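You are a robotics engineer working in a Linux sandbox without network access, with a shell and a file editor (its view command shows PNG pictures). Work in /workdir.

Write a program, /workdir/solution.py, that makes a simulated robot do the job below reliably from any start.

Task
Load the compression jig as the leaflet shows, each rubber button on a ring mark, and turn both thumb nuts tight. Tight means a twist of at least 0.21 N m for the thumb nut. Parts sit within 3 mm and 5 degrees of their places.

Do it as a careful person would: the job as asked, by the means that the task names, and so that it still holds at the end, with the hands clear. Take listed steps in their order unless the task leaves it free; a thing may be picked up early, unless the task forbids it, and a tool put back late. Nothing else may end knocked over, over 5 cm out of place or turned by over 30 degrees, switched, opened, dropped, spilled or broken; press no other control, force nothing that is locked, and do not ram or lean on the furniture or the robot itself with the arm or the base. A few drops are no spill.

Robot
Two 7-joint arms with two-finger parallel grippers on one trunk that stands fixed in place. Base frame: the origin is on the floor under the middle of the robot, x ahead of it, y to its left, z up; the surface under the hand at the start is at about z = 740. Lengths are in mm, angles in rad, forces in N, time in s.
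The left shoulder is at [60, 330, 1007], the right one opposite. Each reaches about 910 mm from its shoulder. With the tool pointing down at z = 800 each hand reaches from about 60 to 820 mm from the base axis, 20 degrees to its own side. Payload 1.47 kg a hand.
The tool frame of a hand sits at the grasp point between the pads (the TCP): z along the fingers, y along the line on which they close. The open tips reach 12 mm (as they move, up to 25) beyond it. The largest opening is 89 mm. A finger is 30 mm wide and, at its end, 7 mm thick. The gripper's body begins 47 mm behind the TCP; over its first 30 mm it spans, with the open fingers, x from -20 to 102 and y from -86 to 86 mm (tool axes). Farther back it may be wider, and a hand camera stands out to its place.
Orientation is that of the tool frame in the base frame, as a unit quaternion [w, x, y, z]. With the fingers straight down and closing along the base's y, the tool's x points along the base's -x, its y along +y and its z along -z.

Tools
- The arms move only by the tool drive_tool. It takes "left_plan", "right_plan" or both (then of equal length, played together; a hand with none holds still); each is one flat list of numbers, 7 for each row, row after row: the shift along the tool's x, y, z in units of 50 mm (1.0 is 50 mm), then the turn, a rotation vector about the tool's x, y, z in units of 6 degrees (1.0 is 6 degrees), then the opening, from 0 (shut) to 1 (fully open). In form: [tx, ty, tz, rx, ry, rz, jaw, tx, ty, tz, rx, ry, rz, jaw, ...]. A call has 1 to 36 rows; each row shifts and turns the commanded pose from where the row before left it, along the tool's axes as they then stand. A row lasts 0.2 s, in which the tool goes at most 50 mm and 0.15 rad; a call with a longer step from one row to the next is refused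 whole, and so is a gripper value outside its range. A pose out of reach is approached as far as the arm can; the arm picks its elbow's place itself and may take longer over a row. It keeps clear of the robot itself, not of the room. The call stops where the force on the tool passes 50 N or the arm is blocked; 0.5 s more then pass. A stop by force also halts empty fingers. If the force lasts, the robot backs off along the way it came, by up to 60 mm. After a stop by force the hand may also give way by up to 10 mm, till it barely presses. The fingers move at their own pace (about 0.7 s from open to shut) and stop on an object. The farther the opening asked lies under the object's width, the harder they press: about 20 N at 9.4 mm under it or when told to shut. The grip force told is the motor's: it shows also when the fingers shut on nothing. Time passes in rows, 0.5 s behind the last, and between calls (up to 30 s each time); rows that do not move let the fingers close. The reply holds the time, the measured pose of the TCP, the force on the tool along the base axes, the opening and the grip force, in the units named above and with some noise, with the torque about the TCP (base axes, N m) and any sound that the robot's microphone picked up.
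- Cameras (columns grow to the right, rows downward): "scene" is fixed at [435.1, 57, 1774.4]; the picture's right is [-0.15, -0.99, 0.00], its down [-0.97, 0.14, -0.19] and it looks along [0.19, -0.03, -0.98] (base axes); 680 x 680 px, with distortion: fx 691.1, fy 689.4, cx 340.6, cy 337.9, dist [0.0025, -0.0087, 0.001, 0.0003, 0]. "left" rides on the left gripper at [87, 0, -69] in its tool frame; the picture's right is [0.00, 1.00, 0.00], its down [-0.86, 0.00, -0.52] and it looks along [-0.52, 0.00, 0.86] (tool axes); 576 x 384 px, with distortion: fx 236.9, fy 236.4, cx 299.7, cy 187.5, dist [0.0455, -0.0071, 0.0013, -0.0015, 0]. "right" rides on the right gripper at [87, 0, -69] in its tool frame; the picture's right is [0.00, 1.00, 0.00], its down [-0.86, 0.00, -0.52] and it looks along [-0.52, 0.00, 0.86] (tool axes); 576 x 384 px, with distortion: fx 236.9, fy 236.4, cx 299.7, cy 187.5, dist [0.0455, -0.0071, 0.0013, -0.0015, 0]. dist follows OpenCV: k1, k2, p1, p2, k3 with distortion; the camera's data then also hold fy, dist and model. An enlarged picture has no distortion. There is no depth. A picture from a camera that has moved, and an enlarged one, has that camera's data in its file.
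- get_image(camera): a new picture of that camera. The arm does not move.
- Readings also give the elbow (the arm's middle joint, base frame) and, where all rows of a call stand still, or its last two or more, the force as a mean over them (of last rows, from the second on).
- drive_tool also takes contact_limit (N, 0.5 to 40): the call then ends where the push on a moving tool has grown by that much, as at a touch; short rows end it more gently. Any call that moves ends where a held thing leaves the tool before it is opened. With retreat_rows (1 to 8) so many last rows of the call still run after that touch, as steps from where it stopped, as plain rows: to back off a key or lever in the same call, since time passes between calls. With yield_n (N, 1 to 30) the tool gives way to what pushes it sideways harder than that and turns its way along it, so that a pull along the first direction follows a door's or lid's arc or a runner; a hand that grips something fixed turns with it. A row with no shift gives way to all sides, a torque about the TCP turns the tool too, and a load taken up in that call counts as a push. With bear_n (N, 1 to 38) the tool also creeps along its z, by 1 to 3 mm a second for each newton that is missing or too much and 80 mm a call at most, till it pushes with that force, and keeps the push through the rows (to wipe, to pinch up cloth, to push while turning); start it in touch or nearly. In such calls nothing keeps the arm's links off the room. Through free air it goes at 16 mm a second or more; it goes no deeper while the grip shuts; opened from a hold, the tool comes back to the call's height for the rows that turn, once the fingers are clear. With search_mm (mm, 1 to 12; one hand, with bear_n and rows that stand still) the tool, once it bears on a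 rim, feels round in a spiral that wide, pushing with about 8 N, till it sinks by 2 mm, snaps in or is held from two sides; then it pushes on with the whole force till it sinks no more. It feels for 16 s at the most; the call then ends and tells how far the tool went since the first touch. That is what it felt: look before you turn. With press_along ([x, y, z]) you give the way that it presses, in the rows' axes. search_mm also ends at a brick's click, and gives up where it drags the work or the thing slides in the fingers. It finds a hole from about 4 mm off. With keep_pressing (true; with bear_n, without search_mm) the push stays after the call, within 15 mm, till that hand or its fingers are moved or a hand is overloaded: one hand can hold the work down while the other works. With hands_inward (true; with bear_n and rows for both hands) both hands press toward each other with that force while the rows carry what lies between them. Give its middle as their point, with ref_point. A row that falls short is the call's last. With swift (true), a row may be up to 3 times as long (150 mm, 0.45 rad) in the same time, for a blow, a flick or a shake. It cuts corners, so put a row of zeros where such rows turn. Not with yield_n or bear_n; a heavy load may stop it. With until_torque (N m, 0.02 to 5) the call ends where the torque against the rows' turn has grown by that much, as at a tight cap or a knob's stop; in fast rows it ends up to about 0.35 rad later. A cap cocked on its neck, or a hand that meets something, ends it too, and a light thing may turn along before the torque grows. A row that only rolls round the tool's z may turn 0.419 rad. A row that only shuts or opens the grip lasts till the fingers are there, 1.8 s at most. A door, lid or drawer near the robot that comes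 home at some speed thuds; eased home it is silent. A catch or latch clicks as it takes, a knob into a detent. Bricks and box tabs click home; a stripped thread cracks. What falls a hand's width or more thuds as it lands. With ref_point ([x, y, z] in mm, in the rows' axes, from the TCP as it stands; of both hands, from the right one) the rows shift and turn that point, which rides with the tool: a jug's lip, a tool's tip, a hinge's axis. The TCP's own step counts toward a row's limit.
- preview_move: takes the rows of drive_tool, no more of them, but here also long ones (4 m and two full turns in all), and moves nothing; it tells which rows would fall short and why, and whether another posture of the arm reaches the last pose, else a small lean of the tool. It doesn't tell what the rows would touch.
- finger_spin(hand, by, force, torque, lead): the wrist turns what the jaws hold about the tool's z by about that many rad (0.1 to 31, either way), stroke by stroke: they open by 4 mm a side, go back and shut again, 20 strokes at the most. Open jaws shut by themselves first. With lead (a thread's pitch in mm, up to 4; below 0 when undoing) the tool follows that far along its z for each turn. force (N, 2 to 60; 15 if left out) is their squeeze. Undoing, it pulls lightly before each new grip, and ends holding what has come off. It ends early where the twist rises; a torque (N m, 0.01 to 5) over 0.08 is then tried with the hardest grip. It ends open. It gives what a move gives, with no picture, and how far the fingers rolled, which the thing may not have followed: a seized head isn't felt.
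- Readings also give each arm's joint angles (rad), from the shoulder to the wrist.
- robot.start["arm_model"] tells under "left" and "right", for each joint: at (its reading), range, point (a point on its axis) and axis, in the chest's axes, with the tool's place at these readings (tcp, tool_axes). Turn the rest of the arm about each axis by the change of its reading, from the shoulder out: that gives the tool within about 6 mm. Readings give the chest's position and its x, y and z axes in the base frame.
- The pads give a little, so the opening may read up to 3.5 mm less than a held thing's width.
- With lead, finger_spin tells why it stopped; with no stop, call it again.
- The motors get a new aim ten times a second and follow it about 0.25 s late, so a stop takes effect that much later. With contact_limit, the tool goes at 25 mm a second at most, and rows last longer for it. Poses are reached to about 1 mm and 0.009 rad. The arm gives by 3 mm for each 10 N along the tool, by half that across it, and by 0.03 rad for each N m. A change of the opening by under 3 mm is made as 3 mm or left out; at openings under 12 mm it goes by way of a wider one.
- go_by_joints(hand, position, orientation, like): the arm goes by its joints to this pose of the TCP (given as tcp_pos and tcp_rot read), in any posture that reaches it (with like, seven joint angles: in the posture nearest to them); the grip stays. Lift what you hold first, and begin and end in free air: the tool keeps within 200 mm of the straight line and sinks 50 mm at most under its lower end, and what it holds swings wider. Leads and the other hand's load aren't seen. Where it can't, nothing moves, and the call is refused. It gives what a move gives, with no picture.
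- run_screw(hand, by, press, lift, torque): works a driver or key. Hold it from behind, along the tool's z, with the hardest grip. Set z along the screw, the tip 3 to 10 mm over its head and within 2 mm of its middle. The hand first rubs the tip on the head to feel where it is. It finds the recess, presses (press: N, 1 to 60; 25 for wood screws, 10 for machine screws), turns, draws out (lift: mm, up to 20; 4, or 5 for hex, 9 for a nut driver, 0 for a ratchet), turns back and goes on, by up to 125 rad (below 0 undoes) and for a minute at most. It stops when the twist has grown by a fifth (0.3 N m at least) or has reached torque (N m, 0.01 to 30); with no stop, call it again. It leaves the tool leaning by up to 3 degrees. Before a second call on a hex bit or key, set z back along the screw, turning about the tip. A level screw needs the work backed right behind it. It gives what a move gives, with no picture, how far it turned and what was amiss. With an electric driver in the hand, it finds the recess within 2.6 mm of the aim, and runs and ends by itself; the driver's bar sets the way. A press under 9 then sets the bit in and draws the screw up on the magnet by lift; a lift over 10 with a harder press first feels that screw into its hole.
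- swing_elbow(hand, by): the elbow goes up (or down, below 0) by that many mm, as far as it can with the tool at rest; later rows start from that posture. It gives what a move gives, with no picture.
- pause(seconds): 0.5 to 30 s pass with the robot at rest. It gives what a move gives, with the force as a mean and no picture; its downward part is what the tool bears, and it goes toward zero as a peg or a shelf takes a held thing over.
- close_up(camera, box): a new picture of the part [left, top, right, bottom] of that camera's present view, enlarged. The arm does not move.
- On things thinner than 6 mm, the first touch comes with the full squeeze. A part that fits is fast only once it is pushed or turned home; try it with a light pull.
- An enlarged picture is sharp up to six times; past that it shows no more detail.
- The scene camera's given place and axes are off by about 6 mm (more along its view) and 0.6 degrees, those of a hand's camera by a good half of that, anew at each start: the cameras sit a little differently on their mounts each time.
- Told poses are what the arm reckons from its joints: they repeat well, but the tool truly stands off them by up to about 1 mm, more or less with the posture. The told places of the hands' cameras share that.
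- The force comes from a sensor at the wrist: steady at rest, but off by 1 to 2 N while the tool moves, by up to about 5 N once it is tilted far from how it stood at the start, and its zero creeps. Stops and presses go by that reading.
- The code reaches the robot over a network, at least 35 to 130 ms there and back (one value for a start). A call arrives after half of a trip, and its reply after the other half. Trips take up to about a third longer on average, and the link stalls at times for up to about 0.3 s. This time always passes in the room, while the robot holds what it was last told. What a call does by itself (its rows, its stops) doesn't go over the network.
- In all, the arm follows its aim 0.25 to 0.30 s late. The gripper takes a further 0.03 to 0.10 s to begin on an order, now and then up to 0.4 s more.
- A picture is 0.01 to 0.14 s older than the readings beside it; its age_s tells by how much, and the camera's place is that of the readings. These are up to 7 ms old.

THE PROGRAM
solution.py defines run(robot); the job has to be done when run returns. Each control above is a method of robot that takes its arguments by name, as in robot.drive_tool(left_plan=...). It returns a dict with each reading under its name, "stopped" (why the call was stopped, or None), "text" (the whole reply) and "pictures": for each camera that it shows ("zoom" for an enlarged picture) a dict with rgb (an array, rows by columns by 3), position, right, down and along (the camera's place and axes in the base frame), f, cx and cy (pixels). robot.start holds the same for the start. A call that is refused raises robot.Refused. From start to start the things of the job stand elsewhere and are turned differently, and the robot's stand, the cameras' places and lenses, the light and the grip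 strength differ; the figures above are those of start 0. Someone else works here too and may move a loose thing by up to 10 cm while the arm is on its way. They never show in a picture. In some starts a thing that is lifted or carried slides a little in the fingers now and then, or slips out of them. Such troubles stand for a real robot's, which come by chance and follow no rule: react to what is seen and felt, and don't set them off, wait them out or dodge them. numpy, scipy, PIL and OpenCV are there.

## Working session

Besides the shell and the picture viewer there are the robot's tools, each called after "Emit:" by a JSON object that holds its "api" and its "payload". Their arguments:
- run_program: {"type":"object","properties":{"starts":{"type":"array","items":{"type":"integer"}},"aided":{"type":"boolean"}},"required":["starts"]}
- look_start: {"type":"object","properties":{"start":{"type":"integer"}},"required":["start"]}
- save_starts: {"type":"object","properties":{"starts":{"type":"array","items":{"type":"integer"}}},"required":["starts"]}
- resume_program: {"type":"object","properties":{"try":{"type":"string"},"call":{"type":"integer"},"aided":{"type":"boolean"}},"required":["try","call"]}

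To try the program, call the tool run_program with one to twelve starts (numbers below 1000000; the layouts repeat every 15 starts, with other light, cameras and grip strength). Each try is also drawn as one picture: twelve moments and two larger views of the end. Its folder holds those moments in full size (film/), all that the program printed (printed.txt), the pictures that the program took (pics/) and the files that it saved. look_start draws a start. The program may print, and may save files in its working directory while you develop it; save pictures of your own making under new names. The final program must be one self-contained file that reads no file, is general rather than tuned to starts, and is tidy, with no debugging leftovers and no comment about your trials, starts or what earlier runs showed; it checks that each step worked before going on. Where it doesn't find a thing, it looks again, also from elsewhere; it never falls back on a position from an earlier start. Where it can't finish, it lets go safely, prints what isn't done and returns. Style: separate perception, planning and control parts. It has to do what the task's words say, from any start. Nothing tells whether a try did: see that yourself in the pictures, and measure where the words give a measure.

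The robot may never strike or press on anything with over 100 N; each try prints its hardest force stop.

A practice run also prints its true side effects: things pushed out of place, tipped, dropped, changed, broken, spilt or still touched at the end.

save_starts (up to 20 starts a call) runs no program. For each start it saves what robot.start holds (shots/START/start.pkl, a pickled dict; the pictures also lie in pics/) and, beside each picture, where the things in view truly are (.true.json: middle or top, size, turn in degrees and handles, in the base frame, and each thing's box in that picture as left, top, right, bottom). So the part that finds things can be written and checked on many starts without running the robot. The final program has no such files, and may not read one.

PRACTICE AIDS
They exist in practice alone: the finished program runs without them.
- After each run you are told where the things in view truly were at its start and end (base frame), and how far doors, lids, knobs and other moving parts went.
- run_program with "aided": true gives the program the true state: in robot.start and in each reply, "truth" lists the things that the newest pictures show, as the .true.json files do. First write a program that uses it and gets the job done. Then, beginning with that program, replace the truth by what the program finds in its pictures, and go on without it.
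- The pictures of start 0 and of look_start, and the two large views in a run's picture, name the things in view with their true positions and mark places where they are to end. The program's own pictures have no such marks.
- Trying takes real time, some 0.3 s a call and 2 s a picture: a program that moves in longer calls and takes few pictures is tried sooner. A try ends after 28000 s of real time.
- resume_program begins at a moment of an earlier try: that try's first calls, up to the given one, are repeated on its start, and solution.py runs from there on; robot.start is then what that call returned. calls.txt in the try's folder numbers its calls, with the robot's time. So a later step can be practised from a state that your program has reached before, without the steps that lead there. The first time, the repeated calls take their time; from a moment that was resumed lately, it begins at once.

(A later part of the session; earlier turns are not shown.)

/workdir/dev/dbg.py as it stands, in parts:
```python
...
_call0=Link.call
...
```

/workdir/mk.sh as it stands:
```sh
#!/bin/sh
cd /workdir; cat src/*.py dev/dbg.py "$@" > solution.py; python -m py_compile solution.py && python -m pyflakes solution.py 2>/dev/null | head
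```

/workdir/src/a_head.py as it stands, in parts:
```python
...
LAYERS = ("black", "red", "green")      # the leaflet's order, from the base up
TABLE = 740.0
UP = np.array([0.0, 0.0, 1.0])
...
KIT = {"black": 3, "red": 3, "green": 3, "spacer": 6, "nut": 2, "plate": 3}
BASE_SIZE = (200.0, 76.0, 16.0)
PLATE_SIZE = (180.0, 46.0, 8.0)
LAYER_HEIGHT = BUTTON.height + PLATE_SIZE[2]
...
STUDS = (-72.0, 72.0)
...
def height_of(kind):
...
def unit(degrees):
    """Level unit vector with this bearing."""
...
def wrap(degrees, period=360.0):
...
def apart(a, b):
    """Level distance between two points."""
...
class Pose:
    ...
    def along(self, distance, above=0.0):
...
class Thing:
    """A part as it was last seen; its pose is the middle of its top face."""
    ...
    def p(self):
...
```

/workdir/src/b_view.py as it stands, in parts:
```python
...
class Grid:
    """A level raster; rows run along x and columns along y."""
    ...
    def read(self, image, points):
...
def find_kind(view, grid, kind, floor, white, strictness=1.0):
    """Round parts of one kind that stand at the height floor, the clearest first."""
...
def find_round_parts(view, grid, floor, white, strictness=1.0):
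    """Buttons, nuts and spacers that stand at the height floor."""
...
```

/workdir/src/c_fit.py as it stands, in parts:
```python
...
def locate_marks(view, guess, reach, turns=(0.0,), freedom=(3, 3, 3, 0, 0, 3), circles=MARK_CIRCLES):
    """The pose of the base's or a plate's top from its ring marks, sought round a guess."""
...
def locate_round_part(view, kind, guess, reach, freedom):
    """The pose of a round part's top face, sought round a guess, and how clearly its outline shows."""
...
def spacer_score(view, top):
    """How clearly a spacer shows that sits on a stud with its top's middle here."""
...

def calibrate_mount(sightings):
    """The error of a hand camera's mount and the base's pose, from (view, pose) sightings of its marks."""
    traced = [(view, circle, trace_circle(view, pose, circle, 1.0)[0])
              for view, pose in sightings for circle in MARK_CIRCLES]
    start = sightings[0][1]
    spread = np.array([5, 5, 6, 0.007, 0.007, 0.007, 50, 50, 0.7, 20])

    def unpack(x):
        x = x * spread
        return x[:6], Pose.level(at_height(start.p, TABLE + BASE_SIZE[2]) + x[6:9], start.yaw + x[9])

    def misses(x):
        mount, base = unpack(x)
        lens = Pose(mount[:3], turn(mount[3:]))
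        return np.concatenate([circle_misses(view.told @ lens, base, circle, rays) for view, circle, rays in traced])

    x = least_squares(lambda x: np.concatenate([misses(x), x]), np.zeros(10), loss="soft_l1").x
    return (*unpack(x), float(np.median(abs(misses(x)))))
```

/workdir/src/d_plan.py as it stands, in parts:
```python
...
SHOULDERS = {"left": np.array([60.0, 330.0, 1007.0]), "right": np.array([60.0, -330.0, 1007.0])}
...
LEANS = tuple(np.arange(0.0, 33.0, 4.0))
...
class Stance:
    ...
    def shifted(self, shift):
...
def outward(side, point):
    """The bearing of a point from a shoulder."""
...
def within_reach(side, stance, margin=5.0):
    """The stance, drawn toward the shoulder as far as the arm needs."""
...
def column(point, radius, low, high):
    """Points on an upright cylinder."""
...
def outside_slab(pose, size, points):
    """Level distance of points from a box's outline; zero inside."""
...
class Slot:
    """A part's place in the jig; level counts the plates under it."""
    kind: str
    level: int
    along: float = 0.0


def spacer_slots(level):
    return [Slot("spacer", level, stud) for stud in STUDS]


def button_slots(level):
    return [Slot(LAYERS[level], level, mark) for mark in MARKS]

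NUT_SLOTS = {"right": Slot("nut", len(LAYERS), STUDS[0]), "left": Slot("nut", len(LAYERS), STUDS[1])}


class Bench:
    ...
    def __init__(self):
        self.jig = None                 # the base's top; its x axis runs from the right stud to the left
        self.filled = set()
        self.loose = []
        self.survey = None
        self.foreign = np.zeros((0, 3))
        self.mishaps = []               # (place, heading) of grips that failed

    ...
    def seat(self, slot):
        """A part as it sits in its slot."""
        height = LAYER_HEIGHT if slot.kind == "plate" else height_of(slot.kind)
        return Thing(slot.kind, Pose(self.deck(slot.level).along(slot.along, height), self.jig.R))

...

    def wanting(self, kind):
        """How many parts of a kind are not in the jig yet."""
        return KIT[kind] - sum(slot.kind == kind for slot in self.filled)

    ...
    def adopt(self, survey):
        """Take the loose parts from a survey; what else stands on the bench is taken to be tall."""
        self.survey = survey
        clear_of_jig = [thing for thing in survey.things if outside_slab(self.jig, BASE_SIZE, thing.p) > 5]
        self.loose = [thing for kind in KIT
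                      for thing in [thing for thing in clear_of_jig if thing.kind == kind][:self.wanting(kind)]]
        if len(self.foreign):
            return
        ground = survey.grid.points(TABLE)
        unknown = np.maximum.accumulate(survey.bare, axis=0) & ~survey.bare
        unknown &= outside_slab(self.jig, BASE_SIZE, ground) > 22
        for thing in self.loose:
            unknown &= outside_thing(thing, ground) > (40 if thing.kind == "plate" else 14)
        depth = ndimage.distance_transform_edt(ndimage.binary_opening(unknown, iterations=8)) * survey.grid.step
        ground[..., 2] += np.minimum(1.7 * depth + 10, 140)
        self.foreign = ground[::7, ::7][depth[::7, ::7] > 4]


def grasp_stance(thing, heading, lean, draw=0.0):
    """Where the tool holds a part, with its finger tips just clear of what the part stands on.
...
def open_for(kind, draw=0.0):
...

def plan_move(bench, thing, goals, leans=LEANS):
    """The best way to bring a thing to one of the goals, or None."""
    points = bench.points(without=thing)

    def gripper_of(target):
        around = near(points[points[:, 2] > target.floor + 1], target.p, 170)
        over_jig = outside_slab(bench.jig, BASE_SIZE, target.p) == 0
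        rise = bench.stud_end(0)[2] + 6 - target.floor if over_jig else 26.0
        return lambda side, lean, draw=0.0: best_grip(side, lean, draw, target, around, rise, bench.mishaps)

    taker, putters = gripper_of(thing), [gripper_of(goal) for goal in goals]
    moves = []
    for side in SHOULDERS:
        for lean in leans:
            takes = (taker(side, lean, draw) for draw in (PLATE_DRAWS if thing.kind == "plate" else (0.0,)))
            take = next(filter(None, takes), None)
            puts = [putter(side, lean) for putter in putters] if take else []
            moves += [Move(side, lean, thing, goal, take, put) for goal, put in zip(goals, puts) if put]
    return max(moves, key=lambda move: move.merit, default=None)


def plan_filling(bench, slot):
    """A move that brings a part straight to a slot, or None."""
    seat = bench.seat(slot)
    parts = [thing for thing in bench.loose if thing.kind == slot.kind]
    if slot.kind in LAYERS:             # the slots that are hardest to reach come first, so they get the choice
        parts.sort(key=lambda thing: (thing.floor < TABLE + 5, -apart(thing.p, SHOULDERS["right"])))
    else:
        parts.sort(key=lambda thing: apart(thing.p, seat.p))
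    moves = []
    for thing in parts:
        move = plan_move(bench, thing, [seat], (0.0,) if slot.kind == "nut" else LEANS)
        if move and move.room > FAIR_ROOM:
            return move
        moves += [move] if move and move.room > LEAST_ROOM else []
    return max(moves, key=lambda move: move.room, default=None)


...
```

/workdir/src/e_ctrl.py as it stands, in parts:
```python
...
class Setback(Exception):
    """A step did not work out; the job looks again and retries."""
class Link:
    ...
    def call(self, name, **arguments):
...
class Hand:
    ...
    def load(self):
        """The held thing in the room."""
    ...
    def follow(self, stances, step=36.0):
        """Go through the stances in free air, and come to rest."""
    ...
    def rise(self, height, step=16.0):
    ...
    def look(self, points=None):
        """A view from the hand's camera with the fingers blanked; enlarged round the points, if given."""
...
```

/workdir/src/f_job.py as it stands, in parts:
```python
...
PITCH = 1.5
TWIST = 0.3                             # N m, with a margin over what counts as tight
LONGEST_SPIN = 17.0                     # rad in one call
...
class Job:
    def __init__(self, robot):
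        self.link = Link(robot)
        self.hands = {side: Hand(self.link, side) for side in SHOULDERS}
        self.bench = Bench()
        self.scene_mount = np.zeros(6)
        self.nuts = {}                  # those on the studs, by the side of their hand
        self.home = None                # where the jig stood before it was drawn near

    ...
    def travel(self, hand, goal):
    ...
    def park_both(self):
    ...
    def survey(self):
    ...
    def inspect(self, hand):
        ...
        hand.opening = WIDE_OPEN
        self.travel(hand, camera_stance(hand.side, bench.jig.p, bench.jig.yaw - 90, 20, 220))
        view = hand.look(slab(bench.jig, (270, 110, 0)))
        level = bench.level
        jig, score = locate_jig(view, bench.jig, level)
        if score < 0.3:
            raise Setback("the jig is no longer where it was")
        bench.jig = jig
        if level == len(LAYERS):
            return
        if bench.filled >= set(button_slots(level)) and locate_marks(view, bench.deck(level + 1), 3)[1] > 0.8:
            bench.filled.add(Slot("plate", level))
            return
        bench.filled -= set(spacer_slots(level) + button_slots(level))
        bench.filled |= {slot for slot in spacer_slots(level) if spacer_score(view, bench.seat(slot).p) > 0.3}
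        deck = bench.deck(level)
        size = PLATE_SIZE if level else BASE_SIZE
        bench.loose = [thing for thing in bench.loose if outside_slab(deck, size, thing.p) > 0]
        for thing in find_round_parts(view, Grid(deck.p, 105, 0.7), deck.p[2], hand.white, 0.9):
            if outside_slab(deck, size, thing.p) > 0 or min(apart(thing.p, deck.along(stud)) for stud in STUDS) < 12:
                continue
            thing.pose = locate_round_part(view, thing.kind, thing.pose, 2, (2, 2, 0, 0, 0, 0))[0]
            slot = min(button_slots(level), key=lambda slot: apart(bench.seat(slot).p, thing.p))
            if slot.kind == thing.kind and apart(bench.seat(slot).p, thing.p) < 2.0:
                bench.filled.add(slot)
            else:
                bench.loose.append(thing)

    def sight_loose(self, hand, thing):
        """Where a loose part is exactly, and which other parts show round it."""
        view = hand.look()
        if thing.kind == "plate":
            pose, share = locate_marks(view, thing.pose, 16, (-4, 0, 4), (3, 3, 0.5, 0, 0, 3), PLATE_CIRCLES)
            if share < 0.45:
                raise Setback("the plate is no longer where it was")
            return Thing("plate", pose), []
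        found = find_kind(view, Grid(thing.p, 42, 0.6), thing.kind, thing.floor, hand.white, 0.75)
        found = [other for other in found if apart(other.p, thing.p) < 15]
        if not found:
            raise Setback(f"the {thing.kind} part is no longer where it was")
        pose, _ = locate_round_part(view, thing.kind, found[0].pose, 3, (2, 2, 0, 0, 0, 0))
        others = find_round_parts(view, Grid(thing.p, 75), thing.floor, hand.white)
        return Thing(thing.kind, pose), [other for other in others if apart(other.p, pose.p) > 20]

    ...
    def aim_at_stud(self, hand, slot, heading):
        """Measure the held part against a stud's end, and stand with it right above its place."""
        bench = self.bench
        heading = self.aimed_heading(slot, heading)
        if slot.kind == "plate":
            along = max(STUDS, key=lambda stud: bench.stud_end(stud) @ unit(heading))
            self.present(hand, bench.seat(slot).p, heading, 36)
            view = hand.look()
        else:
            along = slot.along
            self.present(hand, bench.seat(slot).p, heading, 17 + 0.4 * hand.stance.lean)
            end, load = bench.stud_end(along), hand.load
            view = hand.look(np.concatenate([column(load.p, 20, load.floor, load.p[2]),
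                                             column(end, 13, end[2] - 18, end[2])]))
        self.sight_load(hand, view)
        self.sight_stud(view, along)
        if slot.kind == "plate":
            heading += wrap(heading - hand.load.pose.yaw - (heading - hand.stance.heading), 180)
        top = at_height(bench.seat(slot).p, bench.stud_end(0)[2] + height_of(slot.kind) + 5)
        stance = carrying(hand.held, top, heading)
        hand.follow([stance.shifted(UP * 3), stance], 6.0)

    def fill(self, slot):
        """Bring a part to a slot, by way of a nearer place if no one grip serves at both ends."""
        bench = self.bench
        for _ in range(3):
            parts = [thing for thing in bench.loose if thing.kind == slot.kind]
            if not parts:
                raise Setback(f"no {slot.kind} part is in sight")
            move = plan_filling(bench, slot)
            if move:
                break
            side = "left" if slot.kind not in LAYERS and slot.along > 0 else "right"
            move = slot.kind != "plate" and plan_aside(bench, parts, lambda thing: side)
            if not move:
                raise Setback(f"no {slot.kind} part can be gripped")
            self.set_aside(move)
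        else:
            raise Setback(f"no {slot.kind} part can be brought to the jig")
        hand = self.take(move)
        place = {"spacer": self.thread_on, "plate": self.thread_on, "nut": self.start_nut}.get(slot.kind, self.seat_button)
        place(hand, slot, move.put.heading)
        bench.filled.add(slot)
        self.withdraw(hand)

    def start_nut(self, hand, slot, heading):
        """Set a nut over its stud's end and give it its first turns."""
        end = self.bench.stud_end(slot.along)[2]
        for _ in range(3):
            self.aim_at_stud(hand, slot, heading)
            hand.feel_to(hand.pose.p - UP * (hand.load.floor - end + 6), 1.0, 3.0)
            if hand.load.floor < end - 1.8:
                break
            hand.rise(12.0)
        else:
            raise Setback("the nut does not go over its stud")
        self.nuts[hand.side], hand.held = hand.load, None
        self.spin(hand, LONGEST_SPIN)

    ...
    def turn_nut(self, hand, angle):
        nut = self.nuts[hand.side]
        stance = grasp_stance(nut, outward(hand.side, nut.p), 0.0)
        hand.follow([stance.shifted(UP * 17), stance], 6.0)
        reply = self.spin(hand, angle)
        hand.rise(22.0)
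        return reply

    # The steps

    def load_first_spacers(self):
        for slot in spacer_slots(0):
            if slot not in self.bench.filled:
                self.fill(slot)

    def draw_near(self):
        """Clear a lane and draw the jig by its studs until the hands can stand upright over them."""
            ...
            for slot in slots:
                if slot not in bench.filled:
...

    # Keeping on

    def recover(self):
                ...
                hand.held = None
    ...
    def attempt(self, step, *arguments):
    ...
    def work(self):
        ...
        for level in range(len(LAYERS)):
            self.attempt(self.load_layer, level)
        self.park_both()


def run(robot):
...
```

```bash
cd /workdir; cat dev/dbg.py dev/res.py dev/e8.py dev/show.py dev/off.py; ls runs/019_start3007 runs/015_start3007; cat runs/019_start3007/printed.txt | cut -c1-300 | tail -60
```

```text
# ---- practice-only logging ----
import pickle as _pk, time as _time
np.set_printoptions(precision=2,suppress=True,linewidth=200)
_LOG=[];_N=[0];_F=open('log.txt','w');_T=[0]
def _p(*a): print(*a,file=_F,flush=True)
_print=print
def _both(*a): _print('#%d'%_N[0],*a);_p('!!',*a)
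_call0=Link.call
def _call(self,name,**a):
    r=_call0(self,name,**a);_N[0]+=1
    if 'left_tcp_pos' in r and name not in('get_image','close_up'):
        sides=[k[:-5] for k in a if k.endswith('_plan')] or ([a['hand']] if 'hand' in a else ['left','right'])
        extra={k[:50]:str(v)[:230] for k,v in r.items() if k not in('text','pictures','truth','arm_model','time') and v is not None and not k.startswith(('left_','right_','chest')) and 'joints allow' not in k}
        for h in sides:
            n=len(a.get(h+'_plan',[]))//7
            _p('  #%d %s %s t%.0f n%d'%(_N[0],name[:5],h[0],r['time'],n),np.array(r[h+'_tcp_pos']),'F',r[h+'_force'],'T',r[h+'_wrist_torque'],'w',r[h+'_gripper_width'],r[h+'_finger_force'],'j4,7',r[h+'_joint angles'][3],r[h+'_joint angles'][6],{k:v for k,v in a.items() if not k.endswith('_plan')} or '',extra or '')
    return r
Link.call=_call
_look0=Hand.look
def _look(self,*a,**k):
    v=_look0(self,*a,**k)
    _LOG.append(dict(n=_N[0],side=self.side,rgb=np.nan_to_num(v.rgb).astype(np.uint8),hid=np.packbits(np.isnan(v.rgb[...,0])),told=(v.told.p,v.told.R),focal=v.focal,centre=v.centre,dist=v.dist,mount=self.mount,tool=(self.pose.p,self.pose.R),width=self.width,args=[]))
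    _p('  #%d look %s f%.0f'%(_N[0],self.side[0],v.focal[0]))
    return v
Hand.look=_look
def _plain(x):
    if isinstance(x,Pose): return ('Pose',x.p,x.R)
    if isinstance(x,Grid): return ('Grid',np.array(x.middle),x.half,x.step)
    if isinstance(x,tuple) and x and isinstance(x[0],Circle): return ('Circles',[(c.along,c.radius,c.look) for c in x])
    return x
_depth=[0]
def _spy(name,show):
    f=globals()[name]
    def g(*a,**k):
        _depth[0]+=1
        try: r=f(*a,**k)
        finally: _depth[0]-=1
        if not _depth[0]:
            _p('    =',name,*show(a,r))
            if _LOG and isinstance(a[0],View) and not isinstance(a[0],Mosaic): _LOG[-1]['args'].append((name,[_plain(x) for x in a[1:]]))
        return r
    globals()[name]=g
def _d(g,p): return (g.inverse()@p).p,np.degrees(turn_vector(g.R.T@p.R))
def _ts(ts): return ' '.join('%s(%.0f,%.0f)%.2f'%(t.kind[:3],*t.p[:2],t.score) for t in ts)
def _m(m): return [None] if not m else ['%s %s(%d,%d)>(%d,%d) l%d h%d/%d d%d r%.1f/%.1f'%(m.side[0],m.thing.kind,*m.thing.p[:2],*m.goal.p[:2],m.lean,m.take.heading,m.put.heading,m.take.draw,m.take.room,m.put.room)]
_spy('locate_marks',lambda a,r:(r[0].p,*_d(a[1],r[0]),'q%.2f'%r[1]))
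_spy('locate_round_part',lambda a,r:(a[1],r[0].p,*_d(a[2],r[0]),'q%.2f'%r[1]))
_spy('locate_jig',lambda a,r:(r[0].p,'%.1f'%r[0].yaw,*_d(a[1],r[0]),'q%.2f'%r[1]))
_spy('locate_stud',lambda a,r:(r[0],r[0]-a[1],'q%.2f'%r[1]))
_spy('spacer_score',lambda a,r:('q%.2f'%r,))
_spy('find_kind',lambda a,r:(_ts(r),))
_spy('find_round_parts',lambda a,r:(_ts(r),))
_spy('survey_bench',lambda a,r:(_ts(r.things),))
_spy('calibrate_mount',lambda a,r:(r[0][:3],r[0][3:]*1000,r[1].p,r[1].yaw,r[2]))
_spy('plan_filling',lambda a,r:_m(r));_spy('plan_aside',lambda a,r:_m(r));_spy('plan_drag',lambda a,r:(r,))
_JOB=[]
_init0=Job.__init__
def _init(self,robot): _init0(self,robot);_JOB.append(self)
Job.__init__=_init
_run0=run
def run(robot):
    global print
    t=_time.time()
    def print(*a,**k):
        if k: _print(*a,**k)
        else: _both(*a)
    try: _run0(robot)
    finally:
        _pk.dump(_LOG,open('log.pkl','wb'));_print('real %.0f s, cpu %.0f s'%(_time.time()-t,_time.process_time()))


def resumed(robot,mounts,jig,level=3):
    robot.start['pictures']={c:robot.get_image(camera=c)['pictures'][c] for c in('scene','left','right')}
    job=Job(robot);b=job.bench
    for s,m in mounts.items():
        h=job.hands[s];h.mount=np.array(m[:3]+[x/1000 for x in m[3:]]);h.calibrated=True;h.white=np.array([160.,158,145])
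    b.jig=Pose.level([*jig[:2],756],jig[2]);job.home=Pose.level([758,-15,756],90)
    for L in range(level): b.filled|=set(spacer_slots(L)+button_slots(L)+[Slot('plate',L)])
    return job
def _run0(robot):
    job=resumed(robot,{'left':[-.5,-1.12,-3.82,1.25,-3.88,5.69],'right':[-1.78,-.61,4.22,-3.85,.71,-2.85]},(718.5,-2.5,89.8));b=job.bench
    b.loose=[Thing('nut',Pose(np.array([577,-28,757.]))),Thing('nut',Pose(np.array([563,-87,757.])))]
    for s in('left','right'): job.fill(NUT_SLOTS[s])
    for k in range(4):
        for s in('right','left') if k%2==0 else ('left','right'):
            h=job.hands[s];nut=job.sight_nut(h);print(s,nut.p)
            job.turn_nut(h,np.clip((nut.p[2]-834.5)/1.5*6.28,0,17) if k==0 else 6.28)
    job.park_both()
exec(open('/workdir/dev/off.py').read())
V=load(sys.argv[1]);ns=list(map(int,sys.argv[2:]))
sheet([label(img(V[n]),n) for n in ns],min(3,len(ns)),w=500)
import pickle,glob,json,sys,time
from PIL import Image
exec(compile(''.join(open(f).read() for f in sorted(glob.glob('/workdir/src/*.py'))),'sol','exec'))
np.set_printoptions(precision=2,suppress=True,linewidth=200)
def load(run):
    out={}
    for l in pickle.load(open(f'/workdir/runs/{run}/log.pkl','rb')):
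        v=View.__new__(View);v.rgb=l['rgb'].astype(np.float32);h,w=v.rgb.shape[:2]
        v.rgb[np.unpackbits(l['hid']).reshape(h,w)>0]=np.nan
        v.told=Pose(*l['told']);v.focal=l['focal'];v.centre=l['centre'];v.dist=l['dist'];v.remount(l['mount'])
        v.tool=Pose(*l['tool']);v.width=l['width'];v.side=l['side'];v.mount=l['mount'];out[l['n']]=v
    return out
def img(v):
    im=v.rgb.copy();im[np.isnan(im[...,0])]=(60,0,90);return im.astype(np.uint8)
def draw(im,v,pts,col=(255,0,0)):
    for u in v.project(pts): cv2.circle(im,(int(u[0]*16),int(u[1]*16)),8,col,-1,cv2.LINE_AA,4)
def sheet(ims,cols=3,name='a',w=500):
    ims=[cv2.resize(i,(w,int(w*i.shape[0]/i.shape[1])),interpolation=cv2.INTER_AREA) for i in ims]
    h=max(i.shape[0] for i in ims);ims=[np.pad(i,((0,h-i.shape[0]),(0,0),(0,0))) for i in ims]
    while len(ims)%cols: ims.append(ims[0]*0)
    Image.fromarray(np.vstack([np.hstack(ims[k:k+cols]) for k in range(0,len(ims),cols)])).save(f'/workdir/pics/{name}.png')
def label(im,t): cv2.putText(im,str(t),(4,20),0,.6,(255,255,0),2);return im
runs/015_start3007:
calls.txt
film
film.png
log.pkl
log.txt
pics
printed.txt
solution.py

runs/019_start3007:
calls.txt
film
film.png
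log.pkl
log.txt
pics
printed.txt
solution.py
#11 ; fingers rolled: 17.0; strokes: 7 None
#24 ; fingers rolled: 17.0; strokes: 7 None
#27 right [717.71 -72.59 838.33]
#29 ; fingers rolled: 16.04; strokes: 7 None
#33 left [718.61  70.03 838.52]
#35 ; fingers rolled: 16.825; strokes: 7 None
#38 left [718.54  69.69 834.63]
#40 ; fingers rolled: 6.283; strokes: 4 None
#44 right [717.83 -72.52 834.61]
#46 ; fingers rolled: 6.283; strokes: 5 None
#49 right [717.58 -72.62 832.89]
#51 ; fingers rolled: 0.995; strokes: 2; stopped: the twist at the wrist rose to the torque asked for the twist at the wrist rose to the torque asked for
#55 left [718.56  69.66 833.09]
#57 ; fingers rolled: 2.845; strokes: 4; stopped: the twist at the wrist rose to the torque asked for the twist at the wrist rose to the torque asked for
#60 left [718.52  69.62 832.51]
#62 ; fingers rolled: 0.017; strokes: 2; stopped: the twist at the wrist rose to the torque asked for the twist at the wrist rose to the torque asked for
#66 right [717.71 -72.99 832.76]
#68 ; fingers rolled: 0.017; strokes: 2; stopped: the twist at the wrist rose to the torque asked for the twist at the wrist rose to the torque asked for
real 937 s, cpu 2 s
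```

View /workdir/start0/pics/000_scene.png

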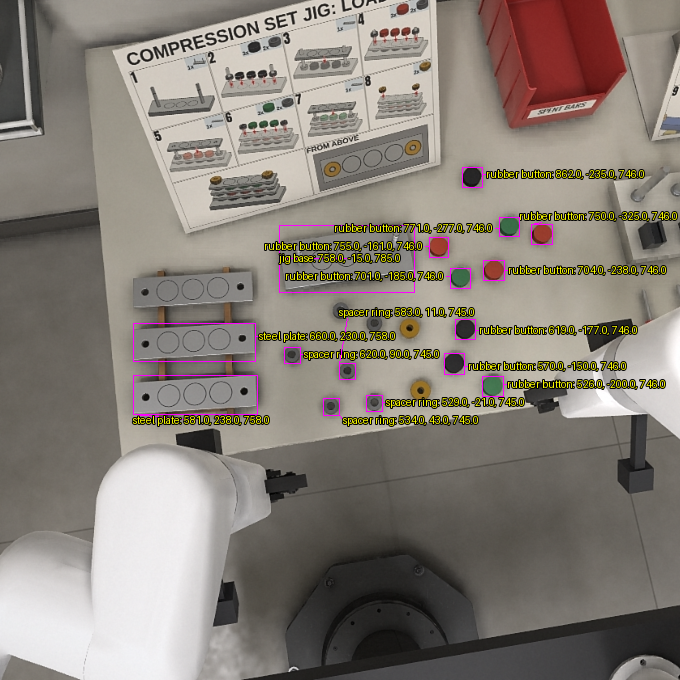

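```bash
cd /workdir; cp -r src /tmp/src_v1; python - <<'EOF'
import re
def sub(path, old, new, count=1):
    s=open(path).read()
    assert s.count(old)>=1, (path, old)
    if count==1: assert s.count(old)==1, (path, old, s.count(old))
    open(path,'w').write(s.replace(old,new))
P='src/d_plan.py'; J='src/f_job.py'
sub(P,'''NUT_SLOTS = {"right": Slot("nut", len(LAYERS), STUDS[0]), "left": Slot("nut", len(LAYERS), STUDS[1])}
''','''NUT_SLOTS = {"left": Slot("nut", len(LAYERS), STUDS[1]), "right": Slot("nut", len(LAYERS), STUDS[0])}
''')
sub(P,'''        self.filled = set()
        self.loose = []
''','''        self.filled = set()
        self.gaps = {}                  # between a nut and the top plate, by its slot
        self.loose = []
''')
sub(P,'''        height = LAYER_HEIGHT if slot.kind == "plate" else height_of(slot.kind)
''','''        height = LAYER_HEIGHT if slot.kind == "plate" else height_of(slot.kind) + self.gaps.get(slot, 0.0)
''')
sub(P,'''        clear_of_jig = [thing for thing in survey.things if outside_slab(self.jig, BASE_SIZE, thing.p) > 5]
        self.loose = [thing for kind in KIT
                      for thing in [thing for thing in clear_of_jig if thing.kind == kind][:self.wanting(kind)]]
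''','''        things = [thing for thing in self.loose if self.on_jig(thing) and thing.floor > TABLE + 5]
        things += [thing for thing in survey.things if not self.on_jig(thing)]
        self.loose = [thing for kind in KIT
                      for thing in [thing for thing in things if thing.kind == kind][:self.wanting(kind)]]
''')
sub(P,'''    def wanting(self, kind):
''','''    def on_jig(self, thing):
        return outside_slab(self.jig, BASE_SIZE, thing.p) < 5

    def wanting(self, kind):
''')
sub(P,'''def plan_move(bench, thing, goals, leans=LEANS):''','''def plan_move(bench, thing, goals, sides=tuple(SHOULDERS), leans=LEANS):''')
sub(P,'''    for side in SHOULDERS:
        for lean in leans:''','''    for side in sides:
        for lean in leans:''')
sub(P,'''        move = plan_move(bench, thing, [seat], (0.0,) if slot.kind == "nut" else LEANS)
''','''        if slot.kind == "nut":
            move = plan_move(bench, thing, [seat], [slot.side], [0.0])
        else:
            move = plan_move(bench, thing, [seat])
''')
sub(P,'''    along: float = 0.0


def spacer_slots''','''    along: float = 0.0

    @property
    def side(self):
        return "left" if self.along > 0 else "right"


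def spacer_slots''')
sub(J,'''            side = "left" if slot.kind not in LAYERS and slot.along > 0 else "right"
''','''            side = "right" if slot.kind in LAYERS else slot.side
''')
sub(J,'''        self.nuts = {}                  # those on the studs, by the side of their hand
''','''        self.origin = None              # where the part in the hand was taken from
''')
s=open(J).read()
a=s.index('        self.nuts[hand.side], hand.held = hand.load, None')
b=s.index('    # The steps')
s=s[:a]+'''        self.bench.gaps[slot] = hand.load.floor - self.bench.deck(slot.level).p[2]
        hand.held = None
        self.spin(slot, LONGEST_SPIN)

    def spin(self, slot, angle):
        """Turn the nut between the jaws; tells how far it went and whether it is tight."""
        hand = self.hands[slot.side]
        reply = self.link.call("finger_spin", hand=hand.side, by=float(angle), lead=PITCH, torque=TWIST)
        hand.opening = hand.width
        rolled = float(reply["fingers rolled"])
        self.bench.gaps[slot] -= PITCH * rolled / (2 * np.pi)
        return rolled, "torque" in (reply["stopped"] or "")

    def sight_nut(self, slot):
        """Stand over a nut on its stud and measure its place and height."""
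        hand, nut = self.hands[slot.side], self.bench.seat(slot)
        hand.opening = open_for("nut") + 6
        stance = grasp_stance(nut, outward(hand.side, nut.p), 0.0)
        above = within_reach(hand.side, stance.shifted(UP * 26 - 6 * unit(stance.heading)))
        if apart(hand.pose.p, nut.p) < 12:
            hand.follow([above], 12.0)
        else:
            self.travel(hand, above)
        view = hand.look(column(nut.p, 25, nut.floor, nut.p[2] + 4))
        pose, score = locate_round_part(view, "nut", nut.pose, 9, (4, 4, 4, 0, 0, 0))
        if score < 0.4:
            raise Setback("the nut does not show on its stud")
        self.bench.gaps[slot] += pose.p[2] - nut.p[2]
        return Thing("nut", pose)

    def turn_nut(self, slot, nut, angle):
        hand = self.hands[slot.side]
        stance = grasp_stance(nut, outward(hand.side, nut.p), 0.0)
        hand.follow([stance.shifted(UP * 17), stance], 6.0)
        outcome = self.spin(slot, angle)
        hand.rise(22.0)
        return outcome

'''+s[b:]
s=s.replace('''    # Keeping on
''','''    def fit_nut(self, slot):
        """Put a nut on its stud and run it down to the top plate."""
        if slot not in self.bench.filled:
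            self.fill(slot)
        for _ in range(5):
            nut = self.sight_nut(slot)
            gap = self.bench.gaps[slot]
            if gap < 1.0:
                return
            self.turn_nut(slot, nut, min(2 * np.pi * (gap - 0.3) / PITCH, LONGEST_SPIN))
        raise Setback("the nut does not run down its stud")

    def tighten(self):
        """Turn the nuts by turns, so that the plates stay level, until neither gives any more."""
        other_is_tight = False
        for slot in list(NUT_SLOTS.values())[::-1] * 8:
            rolled, tight = self.turn_nut(slot, self.sight_nut(slot), 2 * np.pi)
            if tight and other_is_tight and rolled < 0.2:
                return
            other_is_tight = tight
        raise Setback("the nuts do not get tight")

    def close_jig(self):
        for slot in NUT_SLOTS.values():
            self.fit_nut(slot)
        self.tighten()

    # Keeping on
''')
s=s.replace('''            self.attempt(self.load_layer, level)
        self.park_both()
''','''            self.attempt(self.load_layer, level)
        self.attempt(self.close_jig)
        self.park_both()
''')
s=s.replace('''            heading += wrap(heading - hand.load.pose.yaw - (heading - hand.stance.heading), 180)
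''','''            heading += wrap(hand.stance.heading - hand.load.pose.yaw, 180)
''')
old=s[s.index('        if level == len(LAYERS):\n            return\n        if bench.filled >='):s.index('    def sight_loose')]
new='''        if level == len(LAYERS):
            slots = set(NUT_SLOTS.values())
            on_studs = {slot for slot in slots if nut_shows(view, bench.deck(level).along(slot.along), hand.white)}
            bench.gaps = {slot: bench.gaps.get(slot, 6.0) for slot in on_studs}
        elif bench.filled >= set(button_slots(level)) and locate_marks(view, bench.deck(level + 1), 3)[1] > 0.8:
            bench.filled.add(Slot("plate", level))
            return
        else:
            slots = set(spacer_slots(level) + button_slots(level))
            on_studs = {slot for slot in spacer_slots(level) if spacer_score(view, bench.seat(slot).p) > 0.3}
        bench.filled = bench.filled - slots | on_studs
        deck = bench.deck(level)
        size = PLATE_SIZE if level else BASE_SIZE
        bench.loose = [thing for thing in bench.loose if not bench.on_jig(thing)]
        for thing in find_round_parts(view, Grid(deck.p, 105, 0.7), deck.p[2], hand.white, 0.9):
            if outside_slab(deck, size, thing.p) > 0 or min(apart(thing.p, deck.along(stud)) for stud in STUDS) < 15:
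                continue
            thing.pose = locate_round_part(view, thing.kind, thing.pose, 2, (2, 2, 0, 0, 0, 0))[0]
            seated = {slot for slot in slots if slot.kind == thing.kind and apart(bench.seat(slot).p, thing.p) < 2.0}
            bench.filled |= seated
            bench.loose += [] if seated else [thing]

'''
s=s.replace(old,new)
open(J,'w').write(s)
sub('src/c_fit.py','''def calibrate_mount(''','''def nut_shows(view, foot, white):
    """Whether a nut sits on the stud that comes out of the top plate here."""
    found = find_kind(view, Grid(foot, 40, 0.7), "nut", foot[2] + 4, white, 0.75)
    return any(apart(nut.p, foot) < 10 for nut in found)


def calibrate_mount(''')
EOF
grep -n "truth" runs/015_start3007/printed.txt | head -3; ls shots | head -50; cat shots/1000/pics/*scene*.true.json | head -c 1500; nproc; free -g
```

```text
0
1
10
1000
1001
1002
1003
1004
1005
1006
1007
1008
1009
1010
1011
1012
1013
1014
11
12
13
14
2
2015
2016
2017
2018
2019
3
4
5
6
7
8
9
{"time_s": 0.0, "things": [{"name": "jig base", "centre": [758.0, -15.0, 785.0], "size": [200.0, 76.0, 90.0], "yaw": -90.0, "tilt": 0, "foot_top_z": [740.0, 830.0], "box": [399, 264, 517, 412]}, {"name": "rubber button", "centre": [548.0, -152.0, 746.0], "size": [29.0, 29.0, 12.0], "yaw": -69.0, "tilt": 0, "foot_top_z": [740.0, 752.0], "box": [353, 480, 375, 503]}, {"name": "rubber button", "centre": [701.0, -240.0, 746.0], "size": [29.0, 29.0, 12.0], "yaw": -104.0, "tilt": 0, "foot_top_z": [740.0, 752.0], "box": [488, 489, 512, 513]}, {"name": "rubber button", "centre": [762.0, -312.0, 746.0], "size": [29.0, 29.0, 12.0], "yaw": -124.0, "tilt": 0, "foot_top_z": [740.0, 752.0], "box": [556, 520, 582, 545]}, {"name": "spacer ring", "centre": [545.0, 67.0, 745.0], "size": [24.0, 23.0, 9.0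], "yaw": -97.0, "tilt": 0, "foot_top_z": [740.0, 749.0], "box": [284, 340, 302, 357]}, {"name": "spacer ring", "centre": [674.0, 11.0, 745.0], "size": [24.0, 23.0, 9.0], "yaw": -91.0, "tilt": 0, "foot_top_z": [740.0, 749.0], "box": [384, 336, 402, 354]}, {"name": "steel plate", "centre": [603.0, 193.0, 758.0], "size": [180.0, 46.0, 8.0], "yaw": -81.0, "tilt": 0, "foot_top_z": [754.0, 762.0], "box": [245, 200, 341, 311]}, {"name": "rubber button", "centre": [563.0, -253.0, 746.0], "size": [29.0, 29.0, 12.0], "yaw": -72.0, "tilt": 0, "foot_top_z": [740.0, 752.0], "box": [397, 546, 421, 570]}, {"name": "rubber button", "centre": [704.0, -319.0, 746.0], "size": [29.0, 29.0, 12.0], "yaw": -60.0, "ti2
               total        used        free      shared  buff/cache   available
Mem:               3           0           3           0           0           3
Swap:              0           0           0
```

```bash
cd /workdir; python - <<'EOF'
s=open('dev/dbg.py').read()
s=s.replace("""    r=_call0(self,name,**a);_N[0]+=1
""","""    r=_call0(self,name,**a);_N[0]+=1
    if r.get('truth'): _TR.append((_N[0],name,r['truth']))
""")
s=s.replace("_LOG=[];","_TR=[];_LOG=[];")
s=s.replace("_pk.dump(_LOG,open('log.pkl','wb'));","_pk.dump(_LOG,open('log.pkl','wb'));_pk.dump(_TR,open('truth.pkl','wb'));")
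open('dev/dbg.py','w').write(s)
EOF
./mk.sh; df -h /workdir | tail -1; du -sh runs/015_start3007 runs
```

```text
/dev/vda        252G  1.9G   80G   3% /
61M	runs/015_start3007
290M	runs
```

Emit:
{"api": "run_program", "payload": {"starts": [4005,4006,4009,4011,4015,4018], "aided": true}}

```text
start 4005: the program ran to its end; ended at 926 s after 468 calls; force stops 0; side effects: cs black is still touched; picture: runs/020_start4005/film.png
truly, at the start (base frame, mm): jig base middle [758.0, -15.0, 785.0], turned -90.0 degrees; rubber button middle [619.0, -176.0, 746.0], turned -78.0 degrees; rubber button middle [570.0, -150.0, 746.0], turned -88.0 degrees; rubber button middle [862.0, -234.0, 746.0], turned -67.0 degrees; spacer ring middle [534.0, 44.0, 745.0], turned -93.0 degrees; spacer ring middle [620.0, 90.0, 745.0], turned -91.0 degrees; steel plate middle [581.0, 238.0, 758.0], turned -95.0 degrees; rubber button middle [704.0, -238.0, 746.0], turned -66.0 degrees; rubber button middle [751.0, -325.0, 746.0], turned -79.0 degrees; rubber button middle [755.0, -161.0, 746.0], turned -61.0 degrees; spacer ring middle [529.0, -21.0, 745.0], turned -92.0 degrees; spacer ring middle [583.0, 11.0, 745.0], turned -107.0 degrees; steel plate middle [660.0, 231.0, 758.0], turned -95.0 degrees; rubber button middle [527.0, -200.0, 746.0], turned -74.0 degrees; rubber button middle [701.0, -185.0, 746.0], turned -96.0 degrees; rubber button middle [771.0, -276.0, 746.0], turned -91.0 degrees
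truly, at the end (base frame, mm): jig base middle [718.0, -1.0, 785.0], turned -90.0 degrees; rubber button middle [717.0, -38.0, 762.0], turned -127.0 degrees; rubber button middle [719.0, -1.0, 775.0], turned -49.0 degrees; rubber button middle [717.0, -2.0, 762.0], turned -9.0 degrees; spacer ring middle [534.0, 44.0, 745.0], turned -93.0 degrees; spacer ring middle [620.0, 90.0, 745.0], turned -91.0 degrees; steel plate middle [581.0, 238.0, 758.0], turned -95.0 degrees; rubber button middle [704.0, -238.0, 746.0], turned -66.0 degrees; rubber button middle [751.0, -325.0, 746.0], turned -79.0 degrees; rubber button middle [755.0, -161.0, 746.0], turned -61.0 degrees; spacer ring middle [529.0, -21.0, 745.0], turned -92.0 degrees; spacer ring middle [583.0, 11.0, 745.0], turned -107.0 degrees; steel plate middle [660.0, 231.0, 758.0], turned -95.0 degrees; rubber button middle [527.0, -200.0, 746.0], turned -74.0 degrees; rubber button middle [701.0, -185.0, 746.0], turned -96.0 degrees; rubber button middle [771.0, -276.0, 746.0], turned -91.0 degrees
#10 Setback: the jig's ring marks do not show
#19 Setback: the jig's ring marks do not show
#28 Setback: the jig's ring marks do not show
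#125 Setback: the jaws did not close on the black part
#198 Setback: the black part met something on its way down
#218 Setback: the black part met something on its way down
#269 Setback: the black part met something on its way down
#321 Setback: the black part met something on its way down
#341 Setback: the black part met something on its way down
#391 Setback: the black part met something on its way down
#468 Setback: the black part met something on its way down
#468 Not done: the black part met something on its way down
real 832 s, cpu 62 s

start 4006: the program ran to its end; ended at 1101 s after 373 calls; force stops 0; side effects: none; picture: runs/020_start4006/film.png
truly, at the start (base frame, mm): jig base middle [758.0, -15.0, 785.0], turned -90.0 degrees; rubber button middle [619.0, -185.0, 746.0], turned -105.0 degrees; rubber button middle [707.0, -241.0, 746.0], turned -100.0 degrees; rubber button middle [804.0, -339.0, 746.0], turned -90.0 degrees; spacer ring middle [516.0, 39.0, 745.0], turned -90.0 degrees; spacer ring middle [668.0, 65.0, 745.0], turned -75.0 degrees; steel plate middle [593.0, 207.0, 758.0], turned -84.0 degrees; rubber button middle [594.0, -238.0, 746.0], turned -97.0 degrees; rubber button middle [714.0, -300.0, 746.0], turned -79.0 degrees; rubber button middle [768.0, -172.0, 746.0], turned -101.0 degrees; spacer ring middle [675.0, -116.0, 745.0], turned -116.0 degrees; spacer ring middle [647.0, 7.0, 745.0], turned -105.0 degrees; steel plate middle [673.0, 215.0, 758.0], turned -84.0 degrees; rubber button middle [530.0, -226.0, 746.0], turned -88.0 degrees; rubber button middle [566.0, -55.0, 746.0], turned -91.0 degrees; rubber button middle [784.0, -223.0, 746.0], turned -79.0 degrees
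truly, at the end (base frame, mm): jig base middle [720.0, -1.0, 785.0], turned -90.0 degrees; steel plate middle [721.0, -1.0, 812.0], turned -90.0 degrees; spacer ring middle [720.0, -72.0, 801.0], turned -122.0 degrees; spacer ring middle [720.0, -72.0, 781.0], turned -117.0 degrees; steel plate middle [721.0, -1.0, 772.0], turned -90.0 degrees; steel plate middle [721.0, 0.0, 792.0], turned -90.0 degrees; thumb nut middle [720.0, -73.0, 824.0], turned 162.0 degrees; thumb nut middle [721.0, 71.0, 825.0], turned -24.0 degrees; locking pin middle [600.0, -460.0, 748.0], turned -90.0 degrees; locking pin middle [600.0, -515.0, 748.0], turned -90.0 degrees; support anvil middle [713.0, -478.0, 771.0], turned -90.0 degrees; loading beam middle [588.0, -720.0, 755.0], turned -90.0 degrees; plate rest middle [673.0, 215.0, 747.0], turned -84.0 degrees
real 1486 s, cpu 24 s

start 4009: the program ran to its end; ended at 1250 s after 470 calls; force stops 0; side effects: none; picture: runs/020_start4009/film.png
truly, at the start (base frame, mm): jig base middle [758.0, -15.0, 785.0], turned -90.0 degrees; rubber button middle [592.0, -194.0, 746.0], turned -93.0 degrees; rubber button middle [665.0, -241.0, 746.0], turned -90.0 degrees; rubber button middle [794.0, -347.0, 746.0], turned -121.0 degrees; spacer ring middle [674.0, 47.0, 745.0], turned -84.0 degrees; spacer ring middle [592.0, 64.0, 745.0], turned -87.0 degrees; steel plate middle [600.0, 223.0, 758.0], turned -82.0 degrees; rubber button middle [641.0, -188.0, 746.0], turned -103.0 degrees; rubber button middle [563.0, -269.0, 746.0], turned -125.0 degrees; rubber button middle [769.0, -184.0, 746.0], turned -80.0 degrees; spacer ring middle [540.0, 13.0, 745.0], turned -80.0 degrees; spacer ring middle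 [635.0, -1.0, 745.0], turned -88.0 degrees; steel plate middle [679.0, 233.0, 758.0], turned -82.0 degrees; rubber button middle [717.0, -368.0, 746.0], turned -109.0 degrees; rubber button middle [700.0, -170.0, 746.0], turned -97.0 degrees; rubber button middle [769.0, -257.0, 746.0], turned -108.0 degrees
truly, at the end (base frame, mm): jig base middle [718.0, -2.0, 785.0], turned -90.0 degrees; steel plate middle [717.0, -3.0, 813.0], turned -91.0 degrees; spacer ring middle [717.0, -74.0, 781.0], turned -96.0 degrees; steel plate middle [717.0, -2.0, 772.0], turned -91.0 degrees; spacer ring middle [717.0, -75.0, 761.0], turned -107.0 degrees; spacer ring middle [717.0, -74.0, 801.0], turned -93.0 degrees; steel plate middle [718.0, -2.0, 793.0], turned -91.0 degrees; thumb nut middle [718.0, 70.0, 825.0], turned -145.0 degrees; thumb nut middle [717.0, -74.0, 826.0], turned -175.0 degrees; locking pin middle [600.0, -460.0, 748.0], turned -90.0 degrees; locking pin middle [600.0, -515.0, 748.0], turned -90.0 degrees; support anvil middle [713.0, -478.0, 771.0], turned -90.0 degrees; loading beam middle [588.0, -720.0, 755.0], turned -90.0 degrees; plate rest middle [679.0, 234.0, 747.0], turned -82.0 degrees
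#31 Setback: the spacer part has left the left hand
#338 Setback: the green part met something on its way down
real 1641 s, cpu 37 s

start 4011: the program ran to its end; ended at 152 s after 78 calls; force stops 0; side effects: none; picture: runs/020_start4011/film.png
truly, at the start (base frame, mm): jig base middle [758.0, -15.0, 785.0], turned -90.0 degrees; rubber button middle [606.0, -165.0, 746.0], turned -103.0 degrees; rubber button middle [553.0, -204.0, 746.0], turned -90.0 degrees; rubber button middle [816.0, -202.0, 746.0], turned -91.0 degrees; spacer ring middle [553.0, 113.0, 745.0], turned -65.0 degrees; spacer ring middle [674.0, -7.0, 745.0], turned -97.0 degrees; steel plate middle [623.0, 236.0, 758.0], turned -97.0 degrees; rubber button middle [639.0, -224.0, 746.0], turned -85.0 degrees; rubber button middle [703.0, -243.0, 746.0], turned -89.0 degrees; rubber button middle [755.0, -191.0, 746.0], turned -92.0 degrees; spacer ring middle [631.0, 65.0, 745.0], turned -106.0 degrees; spacer ring middle [692.0, 88.0, 745.0], turned -92.0 degrees; steel plate middle [702.0, 226.0, 758.0], turned -97.0 degrees; rubber button middle [689.0, -342.0, 746.0], turned -90.0 degrees; rubber button middle [691.0, -159.0, 746.0], turned -91.0 degrees; rubber button middle [769.0, -268.0, 746.0], turned -98.0 degrees
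truly, at the end (base frame, mm): jig base middle [758.0, -15.0, 785.0], turned -90.0 degrees; rubber button middle [606.0, -165.0, 746.0], turned -103.0 degrees; rubber button middle [553.0, -204.0, 746.0], turned -90.0 degrees; rubber button middle [816.0, -202.0, 746.0], turned -91.0 degrees; spacer ring middle [553.0, 113.0, 745.0], turned -65.0 degrees; spacer ring middle [674.0, -7.0, 745.0], turned -97.0 degrees; steel plate middle [623.0, 236.0, 758.0], turned -97.0 degrees; rubber button middle [639.0, -224.0, 746.0], turned -85.0 degrees; rubber button middle [703.0, -243.0, 746.0], turned -89.0 degrees; rubber button middle [755.0, -191.0, 746.0], turned -92.0 degrees; spacer ring middle [631.0, 65.0, 745.0], turned -106.0 degrees; spacer ring middle [692.0, 88.0, 745.0], turned -92.0 degrees; steel plate middle [702.0, 226.0, 758.0], turned -97.0 degrees; rubber button middle [689.0, -342.0, 746.0], turned -90.0 degrees; rubber button middle [691.0, -159.0, 746.0], turned -91.0 degrees; rubber button middle [769.0, -268.0, 746.0], turned -98.0 degrees
#17 Setback: the jig's ring marks do not show
#26 Setback: the jig's ring marks do not show
#35 Setback: the jig's ring marks do not show
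#44 Setback: the jig's ring marks do not show
#53 Setback: the jig's ring marks do not show
#60 Setback: the jig's ring marks do not show
#69 Setback: the jig's ring marks do not show
#78 Setback: the jig's ring marks do not show
#78 Not done: the jig's ring marks do not show
real 143 s, cpu 16 s

start 4015: the program ran to its end; ended at 1053 s after 383 calls; force stops 0; side effects: none; picture: runs/020_start4015/film.png
truly, at the start (base frame, mm): jig base middle [758.0, -15.0, 785.0], turned -90.0 degrees; rubber button middle [548.0, -152.0, 746.0], turned -69.0 degrees; rubber button middle [702.0, -239.0, 746.0], turned -104.0 degrees; rubber button middle [762.0, -311.0, 746.0], turned -124.0 degrees; spacer ring middle [545.0, 68.0, 745.0], turned -97.0 degrees; spacer ring middle [674.0, 12.0, 745.0], turned -91.0 degrees; steel plate middle [603.0, 194.0, 758.0], turned -81.0 degrees; rubber button middle [563.0, -252.0, 746.0], turned -72.0 degrees; rubber button middle [704.0, -319.0, 746.0], turned -60.0 degrees; rubber button middle [815.0, -193.0, 746.0], turned -60.0 degrees; spacer ring middle [591.0, 24.0, 745.0], turned -62.0 degrees; spacer ring middle [651.0, 68.0, 745.0], turned -112.0 degrees; steel plate middle [682.0, 206.0, 758.0], turned -81.0 degrees; rubber button middle [648.0, -265.0, 746.0], turned -91.0 degrees; rubber button middle [734.0, -160.0, 746.0], turned -103.0 degrees; rubber button middle [824.0, -275.0, 746.0], turned -63.0 degrees
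truly, at the end (base frame, mm): jig base middle [720.0, 0.0, 785.0], turned -90.0 degrees; steel plate middle [721.0, 0.0, 813.0], turned -90.0 degrees; steel plate middle [720.0, -1.0, 772.0], turned -90.0 degrees; steel plate middle [720.0, -1.0, 792.0], turned -90.0 degrees; thumb nut middle [720.0, 72.0, 826.0], turned 72.0 degrees; thumb nut middle [720.0, -72.0, 825.0], turned -88.0 degrees; locking pin middle [600.0, -460.0, 748.0], turned -90.0 degrees; locking pin middle [600.0, -515.0, 748.0], turned -90.0 degrees; support anvil middle [713.0, -478.0, 771.0], turned -90.0 degrees; loading beam middle [588.0, -720.0, 755.0], turned -90.0 degrees
#141 Setback: the spacer part has left the right hand
real 1486 s, cpu 26 s

start 4018: the program ran to its end; ended at 1165 s after 415 calls; force stops 0; side effects: none; picture: runs/020_start4018/film.png
truly, at the start (base frame, mm): jig base middle [758.0, -15.0, 785.0], turned -90.0 degrees; rubber button middle [581.0, -188.0, 746.0], turned -114.0 degrees; rubber button middle [709.0, -251.0, 746.0], turned -79.0 degrees; rubber button middle [763.0, -356.0, 746.0], turned -103.0 degrees; spacer ring middle [518.0, 40.0, 745.0], turned -89.0 degrees; spacer ring middle [578.0, 71.0, 745.0], turned -98.0 degrees; steel plate middle [569.0, 197.0, 758.0], turned -85.0 degrees; rubber button middle [545.0, -242.0, 746.0], turned -64.0 degrees; rubber button middle [693.0, -342.0, 746.0], turned -82.0 degrees; rubber button middle [787.0, -150.0, 746.0], turned -93.0 degrees; spacer ring middle [660.0, 56.0, 745.0], turned -85.0 degrees; spacer ring middle [678.0, 13.0, 745.0], turned -84.0 degrees; steel plate middle [649.0, 204.0, 758.0], turned -85.0 degrees; rubber button middle [542.0,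 -298.0, 746.0], turned -92.0 degrees; rubber button middle [702.0, -198.0, 746.0], turned -97.0 degrees; rubber button middle [872.0, -247.0, 746.0], turned -55.0 degrees
truly, at the end (base frame, mm): jig base middle [718.0, -1.0, 785.0], turned -90.0 degrees; steel plate middle [717.0, 0.0, 812.0], turned -90.0 degrees; spacer ring middle [718.0, -73.0, 781.0], turned -65.0 degrees; steel plate middle [717.0, -1.0, 792.0], turned -90.0 degrees; spacer ring middle [717.0, -73.0, 801.0], turned -91.0 degrees; spacer ring middle [718.0, -73.0, 761.0], turned 149.0 degrees; steel plate middle [718.0, 0.0, 772.0], turned -90.0 degrees; thumb nut middle [718.0, -73.0, 825.0], turned -121.0 degrees; thumb nut middle [718.0, 71.0, 825.0], turned -62.0 degrees; locking pin middle [600.0, -460.0, 748.0], turned -90.0 degrees; locking pin middle [600.0, -515.0, 748.0], turned -90.0 degrees; support anvil middle [713.0, -478.0, 771.0], turned -90.0 degrees; loading beam middle [588.0, -720.0, 755.0], turned -90.0 degrees; plate rest middle [649.0, 203.0, 747.0], turned -85.0 degrees
#27 Setback: the spacer part has left the right hand
real 1548 s, cpu 30 s
```

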